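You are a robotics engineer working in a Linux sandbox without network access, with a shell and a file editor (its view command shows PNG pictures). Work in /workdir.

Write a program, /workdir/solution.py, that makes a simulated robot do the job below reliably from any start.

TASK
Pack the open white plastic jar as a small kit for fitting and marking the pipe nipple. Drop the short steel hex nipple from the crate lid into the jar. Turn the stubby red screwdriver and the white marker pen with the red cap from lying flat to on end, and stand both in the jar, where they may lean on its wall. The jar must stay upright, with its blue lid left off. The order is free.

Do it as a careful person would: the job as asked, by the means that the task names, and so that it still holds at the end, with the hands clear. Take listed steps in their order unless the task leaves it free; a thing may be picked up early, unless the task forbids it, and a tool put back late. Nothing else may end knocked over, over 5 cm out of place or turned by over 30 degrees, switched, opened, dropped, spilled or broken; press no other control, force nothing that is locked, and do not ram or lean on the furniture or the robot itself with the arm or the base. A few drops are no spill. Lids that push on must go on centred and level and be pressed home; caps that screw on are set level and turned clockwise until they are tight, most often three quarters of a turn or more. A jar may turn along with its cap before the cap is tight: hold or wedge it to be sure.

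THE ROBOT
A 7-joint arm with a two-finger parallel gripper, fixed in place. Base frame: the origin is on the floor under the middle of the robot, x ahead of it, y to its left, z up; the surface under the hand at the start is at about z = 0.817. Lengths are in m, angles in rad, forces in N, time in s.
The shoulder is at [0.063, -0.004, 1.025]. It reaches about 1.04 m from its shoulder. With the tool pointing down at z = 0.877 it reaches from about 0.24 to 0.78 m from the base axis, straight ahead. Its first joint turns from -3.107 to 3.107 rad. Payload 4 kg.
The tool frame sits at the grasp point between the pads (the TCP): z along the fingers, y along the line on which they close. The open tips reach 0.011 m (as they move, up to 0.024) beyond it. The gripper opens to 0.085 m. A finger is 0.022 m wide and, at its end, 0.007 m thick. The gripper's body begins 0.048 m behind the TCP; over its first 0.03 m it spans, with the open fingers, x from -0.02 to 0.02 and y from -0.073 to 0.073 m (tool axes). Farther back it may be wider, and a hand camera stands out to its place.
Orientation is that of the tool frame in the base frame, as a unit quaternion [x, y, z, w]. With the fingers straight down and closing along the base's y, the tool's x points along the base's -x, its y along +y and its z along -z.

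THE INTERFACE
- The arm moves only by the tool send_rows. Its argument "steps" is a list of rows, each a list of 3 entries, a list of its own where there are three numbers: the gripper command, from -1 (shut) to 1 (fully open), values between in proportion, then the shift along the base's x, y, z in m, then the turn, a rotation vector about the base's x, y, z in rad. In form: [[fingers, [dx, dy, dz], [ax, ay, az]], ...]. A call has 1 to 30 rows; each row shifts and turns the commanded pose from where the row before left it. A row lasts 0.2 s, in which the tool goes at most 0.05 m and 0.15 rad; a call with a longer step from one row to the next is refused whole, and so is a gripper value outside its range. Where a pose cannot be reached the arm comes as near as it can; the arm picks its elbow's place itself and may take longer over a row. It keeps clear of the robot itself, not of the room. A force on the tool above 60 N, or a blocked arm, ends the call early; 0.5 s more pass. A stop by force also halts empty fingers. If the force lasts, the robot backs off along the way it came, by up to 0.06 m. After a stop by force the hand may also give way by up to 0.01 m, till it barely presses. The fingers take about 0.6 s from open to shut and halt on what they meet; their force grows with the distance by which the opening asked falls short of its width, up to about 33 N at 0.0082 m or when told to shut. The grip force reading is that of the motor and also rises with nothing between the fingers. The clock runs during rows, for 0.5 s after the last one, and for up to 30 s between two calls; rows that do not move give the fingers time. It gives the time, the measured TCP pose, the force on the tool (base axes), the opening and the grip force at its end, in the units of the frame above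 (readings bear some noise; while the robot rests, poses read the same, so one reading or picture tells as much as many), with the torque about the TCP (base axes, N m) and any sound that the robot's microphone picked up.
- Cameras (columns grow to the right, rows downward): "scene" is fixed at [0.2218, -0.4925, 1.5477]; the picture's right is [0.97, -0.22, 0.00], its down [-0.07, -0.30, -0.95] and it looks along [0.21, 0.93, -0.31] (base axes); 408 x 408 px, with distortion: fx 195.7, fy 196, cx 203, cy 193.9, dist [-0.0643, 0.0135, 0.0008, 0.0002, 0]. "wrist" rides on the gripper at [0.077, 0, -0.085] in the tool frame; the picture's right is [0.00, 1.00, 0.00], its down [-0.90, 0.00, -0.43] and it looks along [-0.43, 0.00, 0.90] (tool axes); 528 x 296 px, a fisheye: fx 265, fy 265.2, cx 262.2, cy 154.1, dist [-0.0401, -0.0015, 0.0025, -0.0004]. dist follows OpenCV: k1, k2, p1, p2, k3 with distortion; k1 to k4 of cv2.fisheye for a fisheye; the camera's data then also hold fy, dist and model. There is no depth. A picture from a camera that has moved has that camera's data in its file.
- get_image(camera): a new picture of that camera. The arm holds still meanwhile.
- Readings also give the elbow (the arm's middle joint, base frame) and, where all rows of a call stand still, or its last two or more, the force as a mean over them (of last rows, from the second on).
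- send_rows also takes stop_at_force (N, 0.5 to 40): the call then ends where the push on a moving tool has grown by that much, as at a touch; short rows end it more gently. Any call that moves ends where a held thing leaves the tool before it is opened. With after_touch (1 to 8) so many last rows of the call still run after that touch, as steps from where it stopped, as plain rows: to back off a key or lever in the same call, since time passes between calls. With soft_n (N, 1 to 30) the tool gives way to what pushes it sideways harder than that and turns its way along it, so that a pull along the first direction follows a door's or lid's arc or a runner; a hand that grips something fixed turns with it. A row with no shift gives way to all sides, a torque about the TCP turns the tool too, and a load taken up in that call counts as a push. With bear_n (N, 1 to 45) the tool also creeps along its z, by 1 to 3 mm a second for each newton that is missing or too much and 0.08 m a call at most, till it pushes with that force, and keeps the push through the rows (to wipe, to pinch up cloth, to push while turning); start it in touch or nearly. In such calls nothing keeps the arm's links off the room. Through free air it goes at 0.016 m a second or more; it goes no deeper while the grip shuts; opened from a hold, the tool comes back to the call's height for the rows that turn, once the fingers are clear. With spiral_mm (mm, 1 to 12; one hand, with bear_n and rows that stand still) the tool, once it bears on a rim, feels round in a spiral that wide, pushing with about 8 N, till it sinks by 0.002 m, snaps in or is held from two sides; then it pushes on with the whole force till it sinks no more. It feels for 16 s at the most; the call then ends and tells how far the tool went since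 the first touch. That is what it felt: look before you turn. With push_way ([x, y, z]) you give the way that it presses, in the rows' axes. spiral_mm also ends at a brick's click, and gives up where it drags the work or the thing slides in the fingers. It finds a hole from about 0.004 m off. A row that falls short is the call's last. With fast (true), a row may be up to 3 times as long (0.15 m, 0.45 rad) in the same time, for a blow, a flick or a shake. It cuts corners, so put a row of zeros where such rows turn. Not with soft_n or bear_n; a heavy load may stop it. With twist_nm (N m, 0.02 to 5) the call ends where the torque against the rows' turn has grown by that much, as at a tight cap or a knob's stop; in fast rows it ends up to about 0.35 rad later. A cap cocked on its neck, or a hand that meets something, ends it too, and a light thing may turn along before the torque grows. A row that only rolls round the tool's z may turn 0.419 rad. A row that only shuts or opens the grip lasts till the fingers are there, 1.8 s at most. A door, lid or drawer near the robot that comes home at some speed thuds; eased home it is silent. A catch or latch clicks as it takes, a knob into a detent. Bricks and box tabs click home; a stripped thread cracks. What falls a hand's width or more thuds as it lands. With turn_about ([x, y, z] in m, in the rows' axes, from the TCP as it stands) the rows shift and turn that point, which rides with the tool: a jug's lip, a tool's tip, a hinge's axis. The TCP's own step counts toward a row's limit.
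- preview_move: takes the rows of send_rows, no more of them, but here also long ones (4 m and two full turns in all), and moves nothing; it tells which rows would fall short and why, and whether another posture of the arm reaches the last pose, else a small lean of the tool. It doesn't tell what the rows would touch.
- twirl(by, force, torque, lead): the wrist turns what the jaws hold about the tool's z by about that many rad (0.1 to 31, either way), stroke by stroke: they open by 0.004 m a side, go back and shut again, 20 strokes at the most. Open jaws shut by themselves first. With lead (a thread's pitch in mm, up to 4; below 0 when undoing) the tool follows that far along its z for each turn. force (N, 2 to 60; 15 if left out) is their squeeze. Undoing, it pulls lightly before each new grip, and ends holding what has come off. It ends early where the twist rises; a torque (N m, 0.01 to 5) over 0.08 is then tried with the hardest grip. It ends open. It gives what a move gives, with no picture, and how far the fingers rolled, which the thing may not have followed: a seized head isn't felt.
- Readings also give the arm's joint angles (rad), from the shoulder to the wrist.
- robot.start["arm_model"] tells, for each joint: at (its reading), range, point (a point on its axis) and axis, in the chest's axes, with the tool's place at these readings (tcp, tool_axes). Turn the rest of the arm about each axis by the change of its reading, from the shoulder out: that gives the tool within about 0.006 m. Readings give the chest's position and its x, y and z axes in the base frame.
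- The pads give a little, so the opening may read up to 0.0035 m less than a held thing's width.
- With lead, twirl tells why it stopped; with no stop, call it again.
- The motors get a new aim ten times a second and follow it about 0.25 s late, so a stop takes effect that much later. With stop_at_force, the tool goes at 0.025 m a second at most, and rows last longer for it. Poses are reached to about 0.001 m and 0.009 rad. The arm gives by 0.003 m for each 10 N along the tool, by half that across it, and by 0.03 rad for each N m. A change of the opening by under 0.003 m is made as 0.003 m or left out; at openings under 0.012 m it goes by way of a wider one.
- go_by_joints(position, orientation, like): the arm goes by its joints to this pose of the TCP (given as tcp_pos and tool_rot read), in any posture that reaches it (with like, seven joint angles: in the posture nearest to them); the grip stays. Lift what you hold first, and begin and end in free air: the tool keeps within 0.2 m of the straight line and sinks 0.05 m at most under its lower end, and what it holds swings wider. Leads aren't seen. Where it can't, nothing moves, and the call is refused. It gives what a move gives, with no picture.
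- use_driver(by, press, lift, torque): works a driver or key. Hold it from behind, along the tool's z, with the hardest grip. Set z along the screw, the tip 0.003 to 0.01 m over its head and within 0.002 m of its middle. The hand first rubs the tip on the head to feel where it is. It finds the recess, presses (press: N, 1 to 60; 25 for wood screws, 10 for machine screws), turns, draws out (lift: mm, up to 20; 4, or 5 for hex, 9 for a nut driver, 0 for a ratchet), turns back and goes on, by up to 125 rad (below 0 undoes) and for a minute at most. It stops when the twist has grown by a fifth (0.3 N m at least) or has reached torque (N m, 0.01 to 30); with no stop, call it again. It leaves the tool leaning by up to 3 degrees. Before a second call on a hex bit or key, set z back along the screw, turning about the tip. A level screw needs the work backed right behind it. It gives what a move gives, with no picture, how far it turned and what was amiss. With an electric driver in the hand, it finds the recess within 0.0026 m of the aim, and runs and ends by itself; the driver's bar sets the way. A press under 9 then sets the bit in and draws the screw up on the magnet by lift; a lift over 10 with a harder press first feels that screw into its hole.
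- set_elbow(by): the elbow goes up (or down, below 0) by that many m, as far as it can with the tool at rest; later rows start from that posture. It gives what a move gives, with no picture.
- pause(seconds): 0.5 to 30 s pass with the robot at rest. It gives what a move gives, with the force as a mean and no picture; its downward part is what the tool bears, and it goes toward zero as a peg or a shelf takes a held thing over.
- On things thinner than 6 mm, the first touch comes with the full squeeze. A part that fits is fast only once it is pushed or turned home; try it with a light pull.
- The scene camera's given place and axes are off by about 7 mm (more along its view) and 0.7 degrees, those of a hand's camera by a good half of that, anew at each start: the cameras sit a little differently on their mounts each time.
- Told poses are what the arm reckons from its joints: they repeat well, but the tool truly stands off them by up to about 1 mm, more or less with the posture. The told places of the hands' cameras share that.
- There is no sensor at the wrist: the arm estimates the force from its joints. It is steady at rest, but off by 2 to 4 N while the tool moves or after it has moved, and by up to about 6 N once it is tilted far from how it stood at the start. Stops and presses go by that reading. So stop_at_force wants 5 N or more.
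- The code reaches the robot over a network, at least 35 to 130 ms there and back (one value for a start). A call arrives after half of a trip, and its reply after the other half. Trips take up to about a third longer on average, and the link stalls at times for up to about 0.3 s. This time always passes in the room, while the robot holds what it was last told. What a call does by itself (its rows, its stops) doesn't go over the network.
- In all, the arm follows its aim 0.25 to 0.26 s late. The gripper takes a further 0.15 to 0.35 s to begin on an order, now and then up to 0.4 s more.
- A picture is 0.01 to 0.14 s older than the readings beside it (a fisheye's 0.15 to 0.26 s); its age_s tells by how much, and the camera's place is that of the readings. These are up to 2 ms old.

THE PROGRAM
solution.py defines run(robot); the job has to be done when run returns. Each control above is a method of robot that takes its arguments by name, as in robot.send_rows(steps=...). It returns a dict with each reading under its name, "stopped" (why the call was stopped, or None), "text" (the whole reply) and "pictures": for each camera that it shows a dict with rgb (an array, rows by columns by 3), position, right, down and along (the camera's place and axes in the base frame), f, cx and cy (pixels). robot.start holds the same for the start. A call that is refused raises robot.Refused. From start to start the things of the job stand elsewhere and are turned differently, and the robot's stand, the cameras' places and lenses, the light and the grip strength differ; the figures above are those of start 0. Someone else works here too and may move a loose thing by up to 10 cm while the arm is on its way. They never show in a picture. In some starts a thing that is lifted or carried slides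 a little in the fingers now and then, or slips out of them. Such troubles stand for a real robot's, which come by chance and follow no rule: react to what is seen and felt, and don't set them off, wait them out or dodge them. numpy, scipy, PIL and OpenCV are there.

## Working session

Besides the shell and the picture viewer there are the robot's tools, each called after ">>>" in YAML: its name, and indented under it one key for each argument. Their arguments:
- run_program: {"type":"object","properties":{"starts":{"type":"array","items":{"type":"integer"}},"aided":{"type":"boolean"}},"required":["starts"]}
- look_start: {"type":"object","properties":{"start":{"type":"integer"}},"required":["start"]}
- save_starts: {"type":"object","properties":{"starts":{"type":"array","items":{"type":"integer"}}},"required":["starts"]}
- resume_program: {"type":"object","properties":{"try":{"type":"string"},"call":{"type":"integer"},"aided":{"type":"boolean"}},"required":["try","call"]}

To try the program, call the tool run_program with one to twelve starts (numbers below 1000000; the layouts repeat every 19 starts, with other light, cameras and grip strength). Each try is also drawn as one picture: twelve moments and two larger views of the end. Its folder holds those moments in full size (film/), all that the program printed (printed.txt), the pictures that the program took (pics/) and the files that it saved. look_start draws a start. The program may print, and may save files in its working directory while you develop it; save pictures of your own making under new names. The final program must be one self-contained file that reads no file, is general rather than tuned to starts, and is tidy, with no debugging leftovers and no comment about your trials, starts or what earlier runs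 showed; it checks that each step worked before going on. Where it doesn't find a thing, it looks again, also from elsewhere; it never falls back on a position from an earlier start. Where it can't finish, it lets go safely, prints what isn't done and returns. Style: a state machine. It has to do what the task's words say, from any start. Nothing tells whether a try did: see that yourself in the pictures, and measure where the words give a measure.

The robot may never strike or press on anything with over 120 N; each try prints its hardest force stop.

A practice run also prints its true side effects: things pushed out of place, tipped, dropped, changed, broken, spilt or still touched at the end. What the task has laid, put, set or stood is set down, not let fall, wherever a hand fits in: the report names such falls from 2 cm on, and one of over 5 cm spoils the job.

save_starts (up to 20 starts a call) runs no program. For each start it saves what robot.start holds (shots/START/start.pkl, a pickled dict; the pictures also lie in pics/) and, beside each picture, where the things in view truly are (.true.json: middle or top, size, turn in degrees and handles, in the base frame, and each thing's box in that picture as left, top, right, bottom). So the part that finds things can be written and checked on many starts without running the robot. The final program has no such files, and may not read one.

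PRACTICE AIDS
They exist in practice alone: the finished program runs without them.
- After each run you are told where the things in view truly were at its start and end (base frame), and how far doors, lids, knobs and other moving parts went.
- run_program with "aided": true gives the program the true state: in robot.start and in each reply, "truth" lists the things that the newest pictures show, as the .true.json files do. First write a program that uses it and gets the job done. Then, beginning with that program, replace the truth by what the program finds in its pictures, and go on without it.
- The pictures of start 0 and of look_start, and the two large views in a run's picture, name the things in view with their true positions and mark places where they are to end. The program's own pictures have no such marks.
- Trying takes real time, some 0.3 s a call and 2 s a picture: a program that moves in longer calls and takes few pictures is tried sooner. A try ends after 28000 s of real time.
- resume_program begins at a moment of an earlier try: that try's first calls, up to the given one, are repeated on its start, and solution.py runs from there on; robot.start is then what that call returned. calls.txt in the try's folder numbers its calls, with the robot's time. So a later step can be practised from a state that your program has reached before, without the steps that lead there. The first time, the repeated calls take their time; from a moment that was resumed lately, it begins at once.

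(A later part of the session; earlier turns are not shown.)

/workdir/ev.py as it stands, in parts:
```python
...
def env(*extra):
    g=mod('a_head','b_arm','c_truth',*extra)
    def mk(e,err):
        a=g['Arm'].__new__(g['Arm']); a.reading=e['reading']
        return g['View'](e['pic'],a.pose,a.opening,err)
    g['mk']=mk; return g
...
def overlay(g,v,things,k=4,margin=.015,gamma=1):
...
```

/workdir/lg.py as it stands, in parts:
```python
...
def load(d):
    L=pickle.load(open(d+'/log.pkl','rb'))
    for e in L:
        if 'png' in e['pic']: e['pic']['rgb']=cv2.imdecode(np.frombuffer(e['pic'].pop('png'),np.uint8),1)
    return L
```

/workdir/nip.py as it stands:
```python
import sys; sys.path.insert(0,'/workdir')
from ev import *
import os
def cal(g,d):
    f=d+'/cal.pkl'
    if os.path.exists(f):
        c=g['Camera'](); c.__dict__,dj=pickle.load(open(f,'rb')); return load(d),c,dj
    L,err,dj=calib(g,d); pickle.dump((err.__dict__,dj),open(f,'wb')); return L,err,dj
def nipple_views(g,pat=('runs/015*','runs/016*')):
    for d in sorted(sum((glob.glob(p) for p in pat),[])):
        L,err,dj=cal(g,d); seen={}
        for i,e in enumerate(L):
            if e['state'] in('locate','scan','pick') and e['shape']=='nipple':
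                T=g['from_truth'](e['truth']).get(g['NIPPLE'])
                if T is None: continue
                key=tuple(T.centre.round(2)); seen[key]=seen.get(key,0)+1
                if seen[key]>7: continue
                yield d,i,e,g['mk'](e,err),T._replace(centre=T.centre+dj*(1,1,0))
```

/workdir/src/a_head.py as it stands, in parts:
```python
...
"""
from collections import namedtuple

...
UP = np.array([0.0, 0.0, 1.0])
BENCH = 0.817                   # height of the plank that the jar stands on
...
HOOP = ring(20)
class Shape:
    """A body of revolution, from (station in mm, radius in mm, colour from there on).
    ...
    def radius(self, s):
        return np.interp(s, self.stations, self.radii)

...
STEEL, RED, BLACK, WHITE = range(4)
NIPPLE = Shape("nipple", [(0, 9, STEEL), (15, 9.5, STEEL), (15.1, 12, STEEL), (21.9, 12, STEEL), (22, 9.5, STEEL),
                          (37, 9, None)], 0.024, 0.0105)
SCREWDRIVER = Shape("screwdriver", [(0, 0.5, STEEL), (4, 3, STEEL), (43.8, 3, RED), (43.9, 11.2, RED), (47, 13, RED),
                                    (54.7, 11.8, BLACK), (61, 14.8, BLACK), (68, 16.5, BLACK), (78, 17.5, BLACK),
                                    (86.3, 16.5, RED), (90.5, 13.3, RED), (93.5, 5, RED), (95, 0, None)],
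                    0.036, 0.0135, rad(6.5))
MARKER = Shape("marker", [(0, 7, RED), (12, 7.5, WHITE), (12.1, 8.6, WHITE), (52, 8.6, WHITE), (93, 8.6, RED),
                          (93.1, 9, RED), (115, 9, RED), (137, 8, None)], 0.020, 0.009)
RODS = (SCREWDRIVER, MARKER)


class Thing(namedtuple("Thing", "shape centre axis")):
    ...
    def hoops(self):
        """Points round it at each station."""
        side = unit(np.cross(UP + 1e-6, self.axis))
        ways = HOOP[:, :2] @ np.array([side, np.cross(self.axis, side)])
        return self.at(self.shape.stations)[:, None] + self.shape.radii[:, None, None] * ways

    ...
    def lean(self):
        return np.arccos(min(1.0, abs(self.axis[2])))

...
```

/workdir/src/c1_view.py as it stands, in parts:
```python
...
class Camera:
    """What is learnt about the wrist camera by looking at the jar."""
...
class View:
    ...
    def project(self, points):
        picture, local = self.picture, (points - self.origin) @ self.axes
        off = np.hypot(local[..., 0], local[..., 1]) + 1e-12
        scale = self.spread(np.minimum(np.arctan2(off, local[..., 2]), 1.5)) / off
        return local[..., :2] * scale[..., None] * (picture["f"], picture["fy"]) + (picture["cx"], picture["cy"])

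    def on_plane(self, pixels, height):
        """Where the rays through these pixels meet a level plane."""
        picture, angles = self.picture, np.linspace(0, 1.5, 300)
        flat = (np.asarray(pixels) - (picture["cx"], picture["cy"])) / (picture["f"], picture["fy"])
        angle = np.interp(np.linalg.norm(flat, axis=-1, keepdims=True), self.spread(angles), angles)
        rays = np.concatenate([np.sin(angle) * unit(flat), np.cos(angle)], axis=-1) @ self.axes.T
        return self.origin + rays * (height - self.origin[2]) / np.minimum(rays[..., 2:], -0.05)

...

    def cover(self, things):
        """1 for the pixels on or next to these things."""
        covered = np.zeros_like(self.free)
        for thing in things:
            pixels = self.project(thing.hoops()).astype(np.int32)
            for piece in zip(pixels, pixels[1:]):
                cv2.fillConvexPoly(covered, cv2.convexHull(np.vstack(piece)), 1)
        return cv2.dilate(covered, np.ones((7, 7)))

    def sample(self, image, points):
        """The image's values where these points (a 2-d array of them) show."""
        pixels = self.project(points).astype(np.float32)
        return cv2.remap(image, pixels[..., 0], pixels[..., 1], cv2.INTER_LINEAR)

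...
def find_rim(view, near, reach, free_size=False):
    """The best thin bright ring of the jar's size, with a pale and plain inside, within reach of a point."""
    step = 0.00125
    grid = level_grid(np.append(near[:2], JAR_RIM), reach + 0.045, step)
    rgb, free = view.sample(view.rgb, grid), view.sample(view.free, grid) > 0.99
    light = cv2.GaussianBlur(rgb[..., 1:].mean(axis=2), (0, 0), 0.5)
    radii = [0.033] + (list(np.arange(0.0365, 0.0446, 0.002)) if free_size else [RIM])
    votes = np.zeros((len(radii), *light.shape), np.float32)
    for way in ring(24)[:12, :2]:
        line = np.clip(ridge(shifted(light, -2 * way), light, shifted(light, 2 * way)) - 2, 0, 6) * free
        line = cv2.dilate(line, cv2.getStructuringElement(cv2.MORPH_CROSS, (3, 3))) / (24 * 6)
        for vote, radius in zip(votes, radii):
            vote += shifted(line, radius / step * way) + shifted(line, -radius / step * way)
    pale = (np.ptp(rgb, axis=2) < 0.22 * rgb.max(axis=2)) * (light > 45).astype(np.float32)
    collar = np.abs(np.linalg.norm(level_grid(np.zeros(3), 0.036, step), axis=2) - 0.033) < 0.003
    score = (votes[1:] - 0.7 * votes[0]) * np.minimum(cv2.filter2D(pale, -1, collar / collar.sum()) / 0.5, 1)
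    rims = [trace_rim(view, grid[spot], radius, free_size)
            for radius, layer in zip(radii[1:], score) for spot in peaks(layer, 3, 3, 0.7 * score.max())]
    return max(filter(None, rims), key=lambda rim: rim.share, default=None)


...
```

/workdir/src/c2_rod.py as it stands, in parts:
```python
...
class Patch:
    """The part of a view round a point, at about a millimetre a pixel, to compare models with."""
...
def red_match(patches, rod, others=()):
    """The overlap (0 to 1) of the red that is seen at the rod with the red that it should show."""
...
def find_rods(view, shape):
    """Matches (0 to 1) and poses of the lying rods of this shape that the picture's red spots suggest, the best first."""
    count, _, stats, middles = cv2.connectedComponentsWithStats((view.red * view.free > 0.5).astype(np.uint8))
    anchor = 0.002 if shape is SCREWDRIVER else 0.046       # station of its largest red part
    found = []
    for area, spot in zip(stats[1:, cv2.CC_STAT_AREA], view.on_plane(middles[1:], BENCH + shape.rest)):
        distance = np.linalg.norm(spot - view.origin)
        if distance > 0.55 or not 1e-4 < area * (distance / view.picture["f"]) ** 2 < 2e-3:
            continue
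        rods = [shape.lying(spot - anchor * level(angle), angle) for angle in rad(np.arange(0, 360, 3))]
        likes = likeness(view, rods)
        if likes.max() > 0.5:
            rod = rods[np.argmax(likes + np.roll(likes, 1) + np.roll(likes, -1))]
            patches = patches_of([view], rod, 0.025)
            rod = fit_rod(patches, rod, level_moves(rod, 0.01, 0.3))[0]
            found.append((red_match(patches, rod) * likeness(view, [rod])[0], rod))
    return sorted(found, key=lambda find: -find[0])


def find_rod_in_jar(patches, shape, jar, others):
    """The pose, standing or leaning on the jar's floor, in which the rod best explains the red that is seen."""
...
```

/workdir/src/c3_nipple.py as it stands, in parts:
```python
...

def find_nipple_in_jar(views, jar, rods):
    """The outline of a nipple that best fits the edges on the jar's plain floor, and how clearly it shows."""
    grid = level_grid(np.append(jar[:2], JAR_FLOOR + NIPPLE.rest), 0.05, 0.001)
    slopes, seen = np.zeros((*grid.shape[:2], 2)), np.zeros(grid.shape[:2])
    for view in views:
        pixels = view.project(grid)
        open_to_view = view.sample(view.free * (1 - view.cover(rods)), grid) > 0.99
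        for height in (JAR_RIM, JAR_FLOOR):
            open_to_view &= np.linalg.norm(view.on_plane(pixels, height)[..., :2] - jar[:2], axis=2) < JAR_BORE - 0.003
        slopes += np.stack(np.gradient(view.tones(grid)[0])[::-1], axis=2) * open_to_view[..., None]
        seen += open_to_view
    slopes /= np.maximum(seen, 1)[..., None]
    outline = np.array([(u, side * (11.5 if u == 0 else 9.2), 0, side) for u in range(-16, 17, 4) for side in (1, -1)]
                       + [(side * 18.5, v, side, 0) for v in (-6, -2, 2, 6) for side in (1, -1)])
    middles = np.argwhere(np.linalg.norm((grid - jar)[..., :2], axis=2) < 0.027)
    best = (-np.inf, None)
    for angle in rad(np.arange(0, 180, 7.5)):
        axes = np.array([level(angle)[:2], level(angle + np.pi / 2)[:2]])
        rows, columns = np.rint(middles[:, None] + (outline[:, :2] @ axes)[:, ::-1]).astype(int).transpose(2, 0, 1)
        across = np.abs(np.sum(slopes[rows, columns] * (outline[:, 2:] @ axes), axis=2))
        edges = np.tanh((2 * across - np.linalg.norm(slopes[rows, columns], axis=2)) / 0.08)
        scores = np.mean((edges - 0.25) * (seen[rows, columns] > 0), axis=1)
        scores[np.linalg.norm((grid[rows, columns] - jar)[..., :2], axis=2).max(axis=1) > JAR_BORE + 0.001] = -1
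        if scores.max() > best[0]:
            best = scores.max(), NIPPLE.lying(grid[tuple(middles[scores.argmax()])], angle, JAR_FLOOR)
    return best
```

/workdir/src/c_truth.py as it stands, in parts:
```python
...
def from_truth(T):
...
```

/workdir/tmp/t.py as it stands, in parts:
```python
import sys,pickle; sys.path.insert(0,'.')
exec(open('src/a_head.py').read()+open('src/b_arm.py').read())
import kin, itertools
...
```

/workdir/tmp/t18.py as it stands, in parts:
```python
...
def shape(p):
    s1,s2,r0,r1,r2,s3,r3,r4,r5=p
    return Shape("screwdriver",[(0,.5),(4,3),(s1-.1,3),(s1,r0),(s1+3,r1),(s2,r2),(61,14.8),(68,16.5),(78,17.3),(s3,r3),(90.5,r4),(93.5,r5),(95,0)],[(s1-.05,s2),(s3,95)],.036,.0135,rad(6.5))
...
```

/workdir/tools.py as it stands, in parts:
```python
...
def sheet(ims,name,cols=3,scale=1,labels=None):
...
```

View /workdir/tmp/a.png

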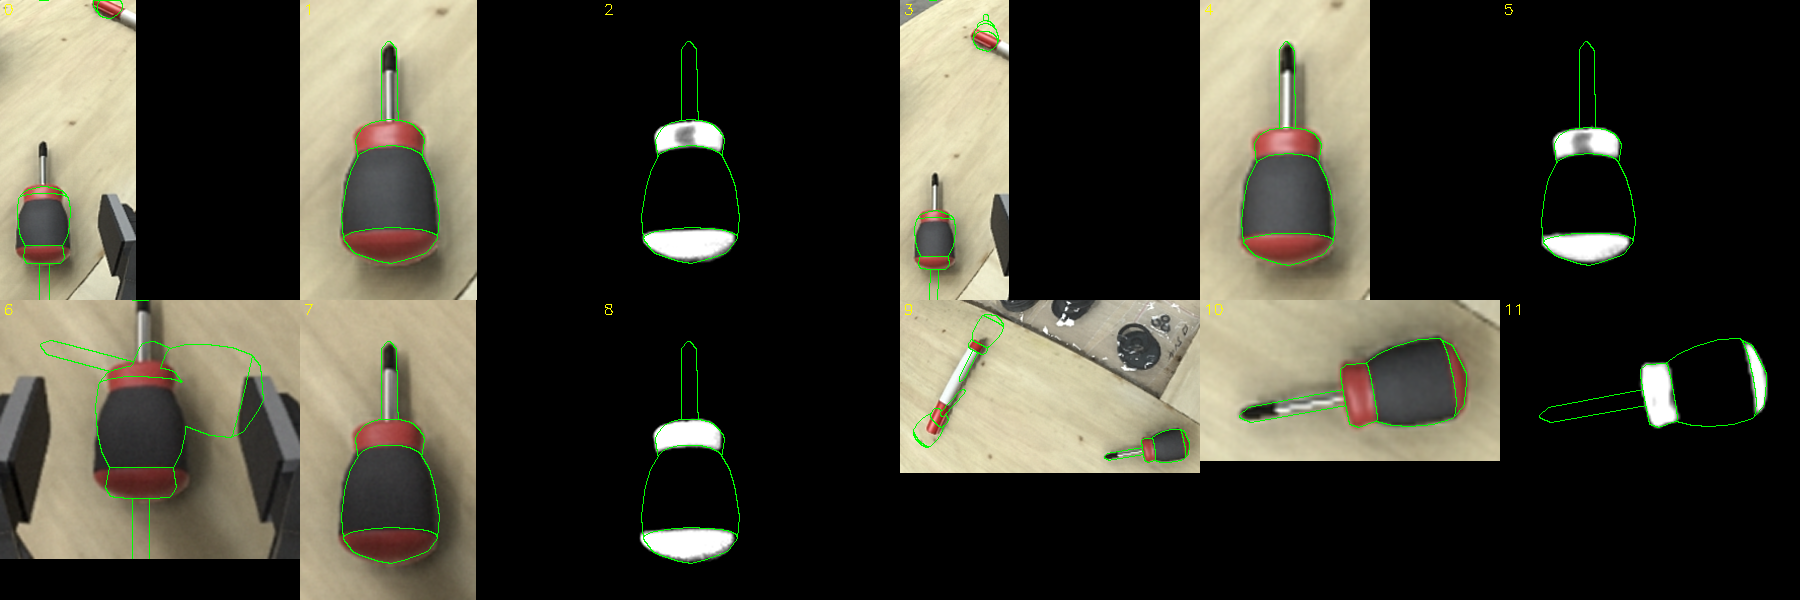

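```bash
cd /workdir && python3 - <<'EOF'
s=open('src/c2_rod.py').read()
s=s.replace("""    count, _, stats, middles = cv2""","""    _, _, stats, middles = cv2""")
s=s.replace("""    found = []
    for area, spot in zip(stats[1:, cv2.CC_STAT_AREA], view.on_plane(middles[1:], BENCH + shape.rest)):""","""    height, found = BENCH + shape.rest + 0.7 * shape.radius(anchor), []
    for area, spot in zip(stats[1:, cv2.CC_STAT_AREA], view.on_plane(middles[1:], height)):""")
open('src/c2_rod.py','w').write(s)
s=open('src/c1_view.py').read()
a=s.index('    def cover('); b=s.index('    def sample(')
s=s[:a]+'''    def behind(self, things):
        """The same view, with the pixels on or next to these things counted as hidden."""
        view, covered = copy.copy(self), np.zeros_like(self.free)
        for thing in things:
            pixels = self.project(thing.hoops()).astype(np.int32)
            for piece in zip(pixels, pixels[1:]):
                cv2.fillConvexPoly(covered, cv2.convexHull(np.vstack(piece)), 1)
        view.free = self.free * (1 - cv2.dilate(covered, np.ones((7, 7))))
        return view

'''+s[b:]
open('src/c1_view.py','w').write(s)
s=open('src/c3_nipple.py').read()
s=s.replace("view.sample(view.free * (1 - view.cover(rods)), grid) > 0.99","view.sample(view.free, grid) > 0.99").replace("def find_nipple_in_jar(views, jar, rods):","def find_nipple_in_jar(views, jar):")
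open('src/c3_nipple.py','w').write(s)
s=open('src/a_head.py').read()
s=s.replace("from collections import namedtuple","import copy\nfrom collections import namedtuple").replace("RODS = (SCREWDRIVER, MARKER)","RODS = (SCREWDRIVER, MARKER)\nJAR = Shape(\"jar\", [(0, 44, WHITE), (44, 44, WHITE), (88, 42, None)], 0.088, 0.044)")
open('src/a_head.py','w').write(s)
EOF
python3 tmp/t24.py
cat > tmp/t26.py <<'EOF'
import sys; sys.path.insert(0,'.')
from nip import *
g=env('c1_view','c2_rod','c3_nipple'); globals().update(g)
np.set_printoptions(precision=1,suppress=True,linewidth=200)
ims=[];lab=[]
for d in sorted(glob.glob('runs/015*'))+['runs/008_start2','runs/008_start3','runs/007_start1','runs/008_start1','runs/008_start4']:
    if '015' in d: L,err,dj=cal(g,d)
    else: L,err,dj=load(d),Camera(),np.zeros(3)
    I=[e for e in L if e['state']=='inspect']
    G=[I[k:k+3] for k in range(0,len(I),3)]
    if '015' in d: G.append([[e for e in L if e['state']=='calibrate'][0]])
    for E in G:
        t0=time.process_time(); vs=[mk(e,err) for e in E]; T=from_truth(E[len(E)//2]['truth'])
        if 'jar' not in T: continue
        rims=[find_rim(v,T['jar'],.02,'015' not in d) for v in vs]; jar=np.mean([r.centre for r in rims],axis=0); dj=jar-T['jar']
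        P=[Patch(v,np.vstack([jar+.05*HOOP+z*UP for z in(-.06,0,.06)]),.01) for v in vs]; rods=[]; txt=''
        for sh in RODS:
            r=find_rod_in_jar(P,sh,jar,rods); m=red_match(P,r,rods); t=T.get(sh); isin=t is not None and np.linalg.norm((t.centre-jar)[:2])<.05
            txt+=' | %s %d m %.2f'%(sh.name[:3],isin,m)
            if isin: txt+=' %s lean %.0f/%.0f da %.0f'%((r.centre-t.centre-dj)*1000,np.degrees(r.lean()),np.degrees(t.lean()),np.degrees(np.arccos(min(1,r.axis@t.axis))))
            if m>.5: rods.append(r)
        s,n=find_nipple_in_jar([v.behind(rods) for v in vs],jar); t=T.get(NIPPLE); txt+=' | nip %.2f'%s
        if t and np.linalg.norm((t.centre-jar)[:2])<.05: txt+=' %s da %.0f'%((n.centre-t.centre-dj)*1000,np.degrees(np.arccos(min(1,abs(n.axis@t.axis)))))
        print(d[5:],np.array([r.share*100 for r in rims]).astype(int),txt,'%.1fs'%(time.process_time()-t0))
        ims.append(overlay(g,vs[len(vs)//2],rods+[n],190,.025)); lab.append('%.2f'%s)
sheet(ims,'tmp/a.png',8,1,lab)
EOF
python3 tmp/t26.py
```

```text
missed runs/015_start2 7 marker [] [0.68] 0.35
missed runs/015_start6 2 marker [np.float32(0.2), np.float32(0.17)] [0.65] 0.34
missed runs/015_start6 17 marker [] [0.62] 0.41
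missed runs/015_start6 22 marker [] [0.65] 0.39
missed runs/015_start6 25 marker [] [0.62] 0.39
missed runs/016_start25 2 marker [np.float32(0.26), np.float32(0.11)] [0.64] 0.34
missed runs/016_start25 17 marker [] [0.64] 0.4
[0.06 0.31 0.54 0.8 ] [0.54 0.54 0.53 0.53 0.52 0.52 0.51 0.51 0.51 0.51] 0.3279545530000014 0.1257738964007319
65
015_start2 [100  97  95]  | scr 0 m 0.00 | mar 0 m 0.00 | nip 0.45 [0.  0.  0.5] da 1 2.2s
015_start2 [95 91 97]  | scr 1 m 0.89 [ 1.  -1.1  2.2] lean 12/13 da 2 | mar 0 m 0.04 | nip 0.32 [3.  2.  0.5] da 1 3.5s
015_start2 [97 95 94]  | scr 1 m 0.88 [ 0.5 -1.6  1.8] lean 13/14 da 2 | mar 1 m 0.84 [2.7 1.1 2.9] lean 2/1 da 1 | nip 0.37 [3.  2.  0.5] da 1 3.0s
015_start2 [97]  | scr 0 m 0.00 | mar 0 m 0.00 | nip 0.02 1.0s
015_start3 [100  98 100]  | scr 0 m 0.00 | mar 0 m 0.00 | nip 0.48 [1.  0.  0.5] da 3 2.3s
015_start3 [100 100 100]  | scr 1 m 0.87 [ 0.5 -1.4  1.7] lean 13/14 da 1 | mar 0 m 0.09 | nip 0.03 [ 0.  -1.   0.5] da 10 2.9s
015_start3 [97 98 94]  | scr 1 m 0.86 [-0.9 -1.2  1.2] lean 14/14 da 1 | mar 1 m 0.84 [0.8 1.  2.6] lean 2/2 da 1 | nip 0.12 [2.  0.  0.5] da 5 2.8s
015_start3 [100]  | scr 0 m 0.00 | mar 0 m 0.00 | nip -0.00 1.1s
015_start5 [97 93 98]  | scr 0 m 0.00 | mar 0 m 0.00 | nip 0.59 [ 1.  -0.  -1.5] da 4 2.2s
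015_start5 [94 97 97]  | scr 1 m 0.89 [ 1.5 -1.4  2.1] lean 13/17 da 4 | mar 0 m 0.09 | nip 0.65 [ 1.   1.  -1.5] da 4 3.9s
015_start5 [94 86 94]  | scr 1 m 0.87 [-0.7 -3.1  0.7] lean 13/17 da 6 | mar 1 m 0.87 [0.2 0.1 2.4] lean 1/1 da 2 | nip 0.58 [-0.  -0.  -1.5] da 4 2.9s
015_start5 [93]  | scr 0 m 0.00 | mar 0 m 0.00 | nip 0.04 1.1s
015_start6 [95 98 98]  | scr 0 m 0.00 | mar 0 m 0.30 | nip 0.48 [-1.   0.   0.5] da 0 2.6s
015_start6 [ 93 100 100]  | scr 1 m 0.88 [-0.5 -0.9  0.8] lean 14/17 da 3 | mar 0 m 0.44 | nip 0.14 2.5s
015_start6 [100 100  94]  | scr 1 m 0.86 [ 0.2 -1.7  2.1] lean 14/17 da 4 | mar 1 m 0.83 [4.2 1.8 2.8] lean 4/1 da 175 | nip 0.17 3.2s
015_start6 [97]  | scr 0 m 0.00 | mar 0 m 0.71 | nip 0.03 1.3s
015_start7 [98 91 98]  | scr 0 m 0.00 | mar 0 m 0.00 | nip 0.54 [-0.   0.   0.5] da 6 2.2s
015_start7 [98 94 97]  | scr 1 m 0.88 [-11.9   0.9   1.8] lean 10/13 da 19 | mar 0 m 0.47 | nip 0.26 [ 8.  -2.   0.5] da 32 3.0s
015_start7 [95 97 98]  | scr 1 m 0.89 [-8.9 -0.9  3.6] lean 7/12 da 14 | mar 1 m 0.88 [-1.4 -2.   4.2] lean 3/1 da 3 | nip 0.19 [10.   1.   0.5] da 70 2.9s
015_start7 [97]  | scr 0 m 0.00 | mar 0 m 0.00 | nip 0.01 1.1s
015_start8 [ 97  97 100]  | scr 0 m 0.00 | mar 0 m 0.00 | nip 0.54 [0.  0.  0.5] da 1 2.3s
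015_start8 [95 94 98]  | scr 1 m 0.88 [-8.8  4.7  2. ] lean 6/14 da 15 | mar 0 m 0.29 | nip 0.36 [ 0.  -2.   0.5] da 3 3.9s
015_start8 [ 93  93 100]  | scr 1 m 0.87 [-7.5  3.6  3. ] lean 6/14 da 13 | mar 1 m 0.84 [-0.3 -2.5  5. ] lean 2/2 da 3 | nip 0.29 [ 2.  -3.   0.5] da 10 5.5s
015_start8 [93]  | scr 0 m 0.00 | mar 0 m 0.00 | nip 0.01 2.0s
008_start2 [ 98  93 100]  | scr 0 m 0.00 | mar 0 m 0.00 | nip 0.38 [0.  0.  0.5] da 1 4.3s
008_start2 [ 95  98 100]  | scr 1 m 0.81 [ 1.2 -1.4  1.3] lean 51/49 da 2 | mar 0 m 0.08 | nip 0.30 [1.  0.  0.5] da 0 5.9s
008_start2 [91 86 90]  | scr 1 m 0.80 [ 1.4 -0.6  3.5] lean 49/49 da 0 | mar 1 m 0.87 [2.8 0.2 1.1] lean 3/2 da 2 | nip 0.29 [1.  0.  0.5] da 0 5.2s
008_start3 [100  95  95]  | scr 0 m 0.00 | mar 0 m 0.00 | nip 0.67 [0.  0.  0.5] da 2 4.0s
008_start3 [100 100 100]  | scr 1 m 0.87 [-1.  -2.5  3.2] lean 49/49 da 5 | mar 0 m 0.03 | nip 0.59 [ 0.  -1.   0.5] da 2 3.9s
008_start3 [88 90 93]  | scr 1 m 0.86 [-0.9 -1.6  3.7] lean 49/49 da 5 | mar 1 m 0.86 [ 1.8 -0.8  1.5] lean 2/2 da 1 | nip 0.53 [0.  0.  0.5] da 2 3.2s
007_start1 [100 100 100]  | scr 0 m 0.00 | mar 0 m 0.00 | nip 0.67 [-0.   0.   0.5] da 2 2.4s
007_start1 [100 100 100]  | scr 1 m 0.83 [ 2.4 -0.8  2.4] lean 49/48 da 3 | mar 0 m 0.03 | nip 0.34 [-2.   0.   0.5] da 2 3.2s
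007_start1 [87 91 90]  | scr 1 m 0.83 [ 1.9 -0.7  2.6] lean 49/48 da 3 | mar 1 m 0.87 [ 1.6 -1.   1.5] lean 2/2 da 2 | nip 0.33 [-2.   1.   0.5] da 2 3.3s
008_start1 [100  98 100]  | scr 0 m 0.00 | mar 0 m 0.00 | nip 0.55 [1.  1.  0.5] da 2 2.6s
008_start1 [100 100 100]  | scr 1 m 0.86 [4.3 3.3 2.1] lean 15/20 da 10 | mar 0 m 0.08 | nip 0.59 [ 1.  -1.   0.5] da 2 4.0s
008_start1 [88 90 90]  | scr 1 m 0.85 [6.2 4.4 1.4] lean 14/20 da 14 | mar 1 m 0.89 [-0.8 -1.2  1.7] lean 1/2 da 3 | nip 0.56 [1.  0.  0.5] da 3 2.7s
008_start4 [98 98 95]  | scr 0 m 0.00 | mar 0 m 0.00 | nip 0.49 [1.  0.  0.5] da 0 2.7s
008_start4 [ 94 100 100]  | scr 1 m 0.87 [-1.   1.3  3. ] lean 23/21 da 3 | mar 0 m 0.21 | nip 0.45 [0.  0.  0.5] da 1 2.9s
008_start4 [98 95 86]  | scr 1 m 0.85 [-1.5  0.9  1.2] lean 24/21 da 3 | mar 1 m 0.84 [1.9 0.6 1.5] lean 2/1 da 1 | nip 0.40 [0.  0.  0.5] da 1 3.2s
```

View /workdir/tmp/a.png

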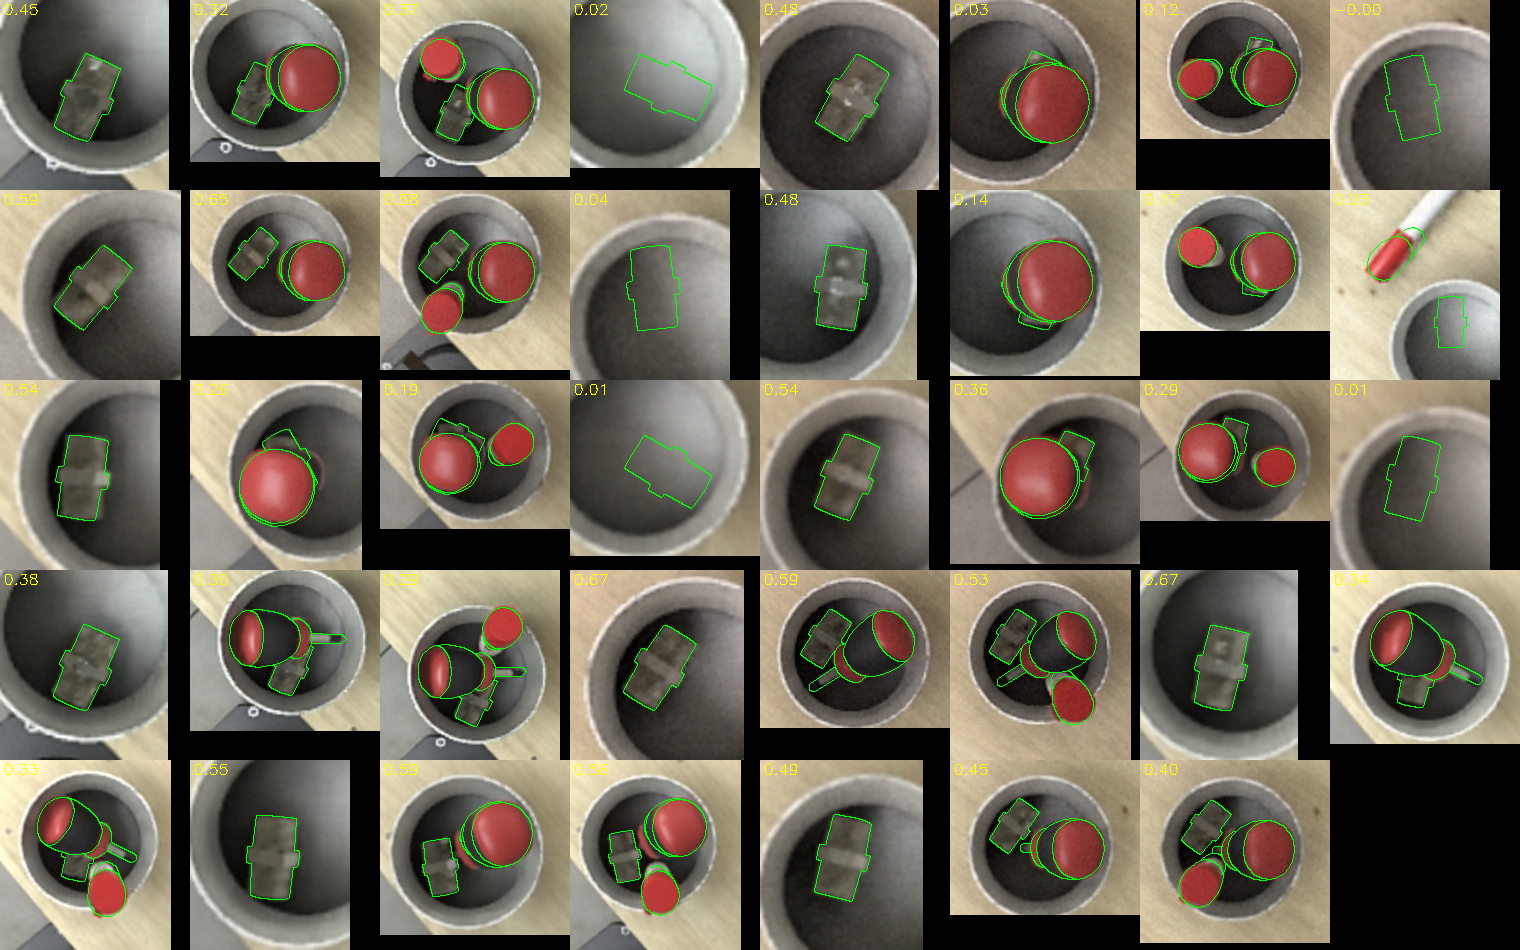

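```bash
cd /workdir && cat build.sh show.sh && wc -l src/*.py && cat src/a_head.py src/b_arm.py
```

```text
#!/bin/bash
cd /workdir/src
case $1 in
 truth) cat a_head.py b_arm.py c_truth.py d_plan.py e_job.py z_debug.py $2 > ../solution.py;;
 debug) cat a_head.py b_arm.py c_eyes.py d_plan.py e_job.py z_debug.py $2 > ../solution.py;;
 final) cat a_head.py b_arm.py c_eyes.py d_plan.py e_job.py > ../solution.py;;
esac
python3 -m py_compile ../solution.py
#!/bin/bash
for d in "$@"; do echo == $d; cut -c1-200 $d/printed.txt | grep -v '^\s*\.\?$' | grep -v 'by joints' | grep -v 'as much as was' ; done
  113 src/a_head.py
  150 src/b_arm.py
  182 src/c1_view.py
  153 src/c2_rod.py
   94 src/c3_nipple.py
   57 src/c_truth.py
  228 src/d_plan.py
  308 src/e_job.py
   26 src/x_collect.py
   38 src/z_debug.py
 1349 total
"""Pack the open jar: drop the hex nipple in, then stand the screwdriver and the marker in it.

A rod (screwdriver, marker) is gripped near one end with the hand slanted along it, so that
pitching the hand by a right angle brings it on end.  A rod that lies badly for that is first
turned on the bench.  Things are found with the wrist camera, and every step is checked.
"""
import copy
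from collections import namedtuple

import cv2
import numpy as np
from scipy.optimize import least_squares
from scipy.spatial.transform import Rotation

rad = np.radians
UP = np.array([0.0, 0.0, 1.0])

BENCH = 0.817                   # height of the plank that the jar stands on
LID = BENCH - 0.017             # height of the crate lid between the planks
JAR_RIM = BENCH + 0.088
JAR_FLOOR = BENCH + 0.004
JAR_BORE, JAR_LIP, JAR_RADIUS = 0.039, 0.041, 0.044


# ------------------------------------------------------------------ things

def unit(v):
    return v / (np.linalg.norm(v, axis=-1, keepdims=True) + 1e-12)


def level(angle):
    return np.array([np.cos(angle), np.sin(angle), 0.0])


def heading(v):
    return np.arctan2(v[1], v[0])


def ring(count):
    return np.array([level(a) for a in np.linspace(0, 2 * np.pi, count, endpoint=False)])


HOOP = ring(20)


class Shape:
    """A body of revolution, from (station in mm, radius in mm, colour from there on).

    `width` is its width in the grip.  Lying, its middle is `rest` high and its axis rises by `slope`.
    """

    def __init__(self, name, outline, width, rest, slope=0.0):
        self.name, self.width, self.rest, self.slope = name, width, rest, slope
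        stations, radii, colours = zip(*outline)
        self.half = stations[-1] / 2000
        self.stations, self.radii = np.divide(stations, 1000) - self.half, np.divide(radii, 1000)
        self.colours = np.array(colours[:-1])

    def radius(self, s):
        return np.interp(s, self.stations, self.radii)

    def lying(self, place, angle, ground=BENCH):
        axis = np.cos(self.slope) * level(angle) + np.sin(self.slope) * UP
        return Thing(self, np.append(place[:2], ground + self.rest), axis)


STEEL, RED, BLACK, WHITE = range(4)
NIPPLE = Shape("nipple", [(0, 9, STEEL), (15, 9.5, STEEL), (15.1, 12, STEEL), (21.9, 12, STEEL), (22, 9.5, STEEL),
                          (37, 9, None)], 0.024, 0.0105)
SCREWDRIVER = Shape("screwdriver", [(0, 0.5, STEEL), (4, 3, STEEL), (43.8, 3, RED), (43.9, 11.2, RED), (47, 13, RED),
                                    (54.7, 11.8, BLACK), (61, 14.8, BLACK), (68, 16.5, BLACK), (78, 17.5, BLACK),
                                    (86.3, 16.5, RED), (90.5, 13.3, RED), (93.5, 5, RED), (95, 0, None)],
                    0.036, 0.0135, rad(6.5))
MARKER = Shape("marker", [(0, 7, RED), (12, 7.5, WHITE), (12.1, 8.6, WHITE), (52, 8.6, WHITE), (93, 8.6, RED),
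                          (93.1, 9, RED), (115, 9, RED), (137, 8, None)], 0.020, 0.009)
RODS = (SCREWDRIVER, MARKER)
JAR = Shape("jar", [(0, 44, WHITE), (44, 44, WHITE), (88, 42, None)], 0.088, 0.044)


class Thing(namedtuple("Thing", "shape centre axis")):
    """A shape at a place; the axis runs from tip to butt, or from tail to cap."""

    def at(self, s):
        return self.centre + np.multiply.outer(s, self.axis)

    def balls(self):
        """Centres and radii of balls that fill it."""
        s = np.linspace(-self.shape.half, self.shape.half, int(self.shape.half / 0.003))
        r = self.shape.radius(s)
        inner = self.shape.half - 0.6 * r
        return self.at(np.clip(s, -inner, inner)), r

    def hoops(self):
        """Points round it at each station."""
        side = unit(np.cross(UP + 1e-6, self.axis))
        ways = HOOP[:, :2] @ np.array([side, np.cross(self.axis, side)])
        return self.at(self.shape.stations)[:, None] + self.shape.radii[:, None, None] * ways

    def lowest(self):
        return np.min(self.at(self.shape.stations)[:, 2] - self.shape.radii * np.hypot(*self.axis[:2]))

    def highest(self):
        return np.max(self.at(self.shape.stations)[:, 2] + self.shape.radii * np.hypot(*self.axis[:2]))

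    def lean(self):
        return np.arccos(min(1.0, abs(self.axis[2])))

    def in_tool(self, pose):
        return Thing(self.shape, (self.centre - pose.p) @ pose.R, self.axis @ pose.R)

    def in_base(self, pose):
        return Thing(self.shape, pose.p + pose.R @ self.centre, pose.R @ self.axis)


# ------------------------------------------------------------------ the arm

class Pose(namedtuple("Pose", "p yaw tilt bank", defaults=[0.0])):
    """A TCP pose.  The camera faces `yaw`; `tilt` swings the fingers that way and `bank` to the left of it."""

    @property
    def R(self):
        ahead, s, c = level(self.yaw), np.sin(self.tilt), np.cos(self.tilt)
        up = np.cos(self.bank) * UP - np.sin(self.bank) * level(self.yaw + np.pi / 2)
        return np.column_stack([-c * ahead - s * up, np.cross(up, ahead), s * ahead - c * up])

    def shifted(self, by):
        return self._replace(p=self.p + by)


def finger_reach(opening):
    """How far the finger tips lie beyond the TCP."""
    return np.sqrt(0.0572 ** 2 - (opening / 2 - 0.005) ** 2) - 0.0322


def hand_points(opening):
    """Points on the hull of fingers, palm, wrist and camera, in the tool frame."""
    tip, y = finger_reach(opening), opening / 2
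    sections = np.array([(tip, 0.011, y, y + 0.007), (tip - 0.010, 0.011, y, y + 0.007),
                         (tip - 0.012, 0.011, y, y + 0.0135), (tip - 0.037, 0.011, y, y + 0.0135),
                         (tip - 0.040, 0.019, y, y + 0.016), (tip - 0.045, 0.019, y, y + 0.034),
                         (-0.048, 0.020, 0, min(y + 0.05, 0.073)), (-0.080, 0.030, 0, 0.073)])[::-1]
    points = []
    for z in np.concatenate([np.arange(tip, tip - 0.05, -0.003), np.arange(tip - 0.05, -0.08, -0.007)]):
        x, near, far = (np.interp(z, sections[:, 0], sections[:, k]) for k in (1, 2, 3))
        points += [(a, side * b, z) for a in (-x, 0, x) for b in np.linspace(near, far, 4) for side in (1, -1)]
    wrist = [0.047 * HOOP - z * UP for z in np.arange(0.09, 0.31, 0.015)]
    camera = [r * HOOP + (x, 0, z) for x, z, r in ((0.075, -0.068, 0.022), (0.08, -0.085, 0.027),
                                                   (0.08, -0.11, 0.027), (0.05, -0.16, 0.04))]
    return np.vstack([points, *wrist, *camera])


class Arm:
    """Moves the tool, and knows which poses the joints allow."""

    def __init__(self, robot):
        self.robot, self.reading, self.grip_command = robot, robot.start, 1.0
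        model = robot.start["arm_model"]
        joints = np.array(model["point"])
        self.shoulder = np.array(robot.start["chest position"]) + (*joints[0, :2], joints[1, 2])
        self.links = np.linalg.norm(np.diff([*joints[1::2], model["tcp"]], axis=0), axis=1)
        self.limits = np.array(model["range"])

    @property
    def p(self):
        return np.array(self.reading["tcp_pos"])

    @property
    def R(self):
        return Rotation.from_quat(self.reading["tool_rot"]).as_matrix()

    @property
    def opening(self):
        return self.reading["grip_width"]

    @property
    def pose(self):
        R = self.R
        yaw = heading(R[:, 1]) - np.pi / 2
        return Pose(self.p, yaw, np.arctan2(R[:, 2] @ level(yaw), -R[2, 2]))

    def polar(self, point):
        """Bearing and distance of a point from the arm's first axis."""
        offset = point[:2] - self.shoulder[:2]
        return heading(offset), np.linalg.norm(offset)

    def joints(self, pose):
        """Joint angles with the elbow straight up, or None out of reach."""
        upper, fore, hand = self.links
        R = pose.R
        wrist = pose.p - hand * R[:, 2] - self.shoulder
        bend = (wrist @ wrist - upper ** 2 - fore ** 2) / (2 * upper * fore)
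        if abs(bend) > 1:
            return None
        turn, elbow = heading(wrist), np.arccos(bend)
        lift = np.arctan2(np.hypot(*wrist[:2]), wrist[2]) - np.arctan2(fore * np.sin(elbow), upper + fore * bend)
        forearm = Pose(None, turn, np.pi - lift - elbow).R
        W = forearm.T @ R
        return np.array([turn, lift, 0, elbow, -heading(W[:, 2]), np.arccos(W[2, 2]), np.arctan2(W[2, 1], W[2, 0])])

    def slack(self, *poses):
        """The least room (rad) that any joint has left, to its end or to a stretched elbow or wrist."""
        least = np.inf
        for pose in poses:
            q = self.joints(pose)
            if q is None:
                return -1.0
            least = min(least, np.min(q - self.limits[:, 0]), np.min(self.limits[:, 1] - q), q[3] - 0.2, q[5] - 0.2)
        return least

    def sweep(self, a, b):
        """Poses from a to b round the arm's first axis, never rolling the wrist through its stop."""
        def spread(pose):
            bearing, distance = self.polar(pose.p)
            return np.array([bearing, distance, pose.p[2], (pose.yaw - bearing) % (2 * np.pi), pose.tilt])
        start, end = spread(a), spread(b)
        change = end - start
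        way = np.linalg.norm([change[0] * max(start[1], end[1]), change[1], change[2]])
        count = int(max(way / 0.03, np.hypot(change[0] + change[3], change[4]) / 0.11)) + 1
        return [Pose(np.append(self.shoulder[:2] + distance * level(bearing)[:2], z), bearing + roll, tilt)
                for bearing, distance, z, roll, tilt in np.linspace(start, end, count + 1)]

    def follow(self, poses, step=0.04, turn=0.14, **options):
        """Go through the poses in straight pieces; tells whether the last one was reached unstopped."""
        rows, p, R = [], self.p, self.R
        for pose in poses:
            shift, spin = pose.p - p, Rotation.from_matrix(pose.R @ R.T).as_rotvec()
            count = int(max(np.linalg.norm(shift) / step, np.linalg.norm(spin) / turn)) + 1
            rows += [[self.grip_command, (shift / count).tolist(), (spin / count).tolist()]] * count
            p, R = pose.p, pose.R
        if not options:
            rows.append([self.grip_command, [0, 0, 0], [0, 0, 0]])
        for first in range(0, len(rows), 30):
            self.reading = self.robot.send_rows(steps=rows[first:first + 30], **options)
            if self.reading["stopped"]:
                return False
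        return self.is_at(poses[-1])

    def lower(self, pose, force=6):
        """Go down to the pose or to a touch; an early stop counts only when it comes again at once."""
        for _ in range(5):
            height = self.p[2]
            self.follow([pose], stop_at_force=force)
            if self.p[2] < pose.p[2] + 0.007 or self.p[2] > height - 0.0015 or self.opening < 0.003:
                break

    def is_at(self, pose):
        return np.linalg.norm(self.p - pose.p) < 0.004 and Rotation.from_matrix(pose.R @ self.R.T).magnitude() < 0.03

    def swing(self, pose):
        """Go by the joints, in free air, into the posture with the elbow up."""
        like = self.joints(pose)
        try:
            self.reading = self.robot.go_by_joints(position=pose.p.tolist(), like=like.tolist(),
                                                   orientation=Rotation.from_matrix(pose.R).as_quat().tolist())
        except self.robot.Refused:
            return False
        return self.is_at(pose)

    def grip(self, opening):
        """Set the fingers' opening; 0 is the full squeeze."""
        self.grip_command = float(np.clip(opening / 0.0425 - 1, -1, 1))
        self.reading = self.robot.send_rows(steps=[[self.grip_command, [0, 0, 0], [0, 0, 0]]])
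```

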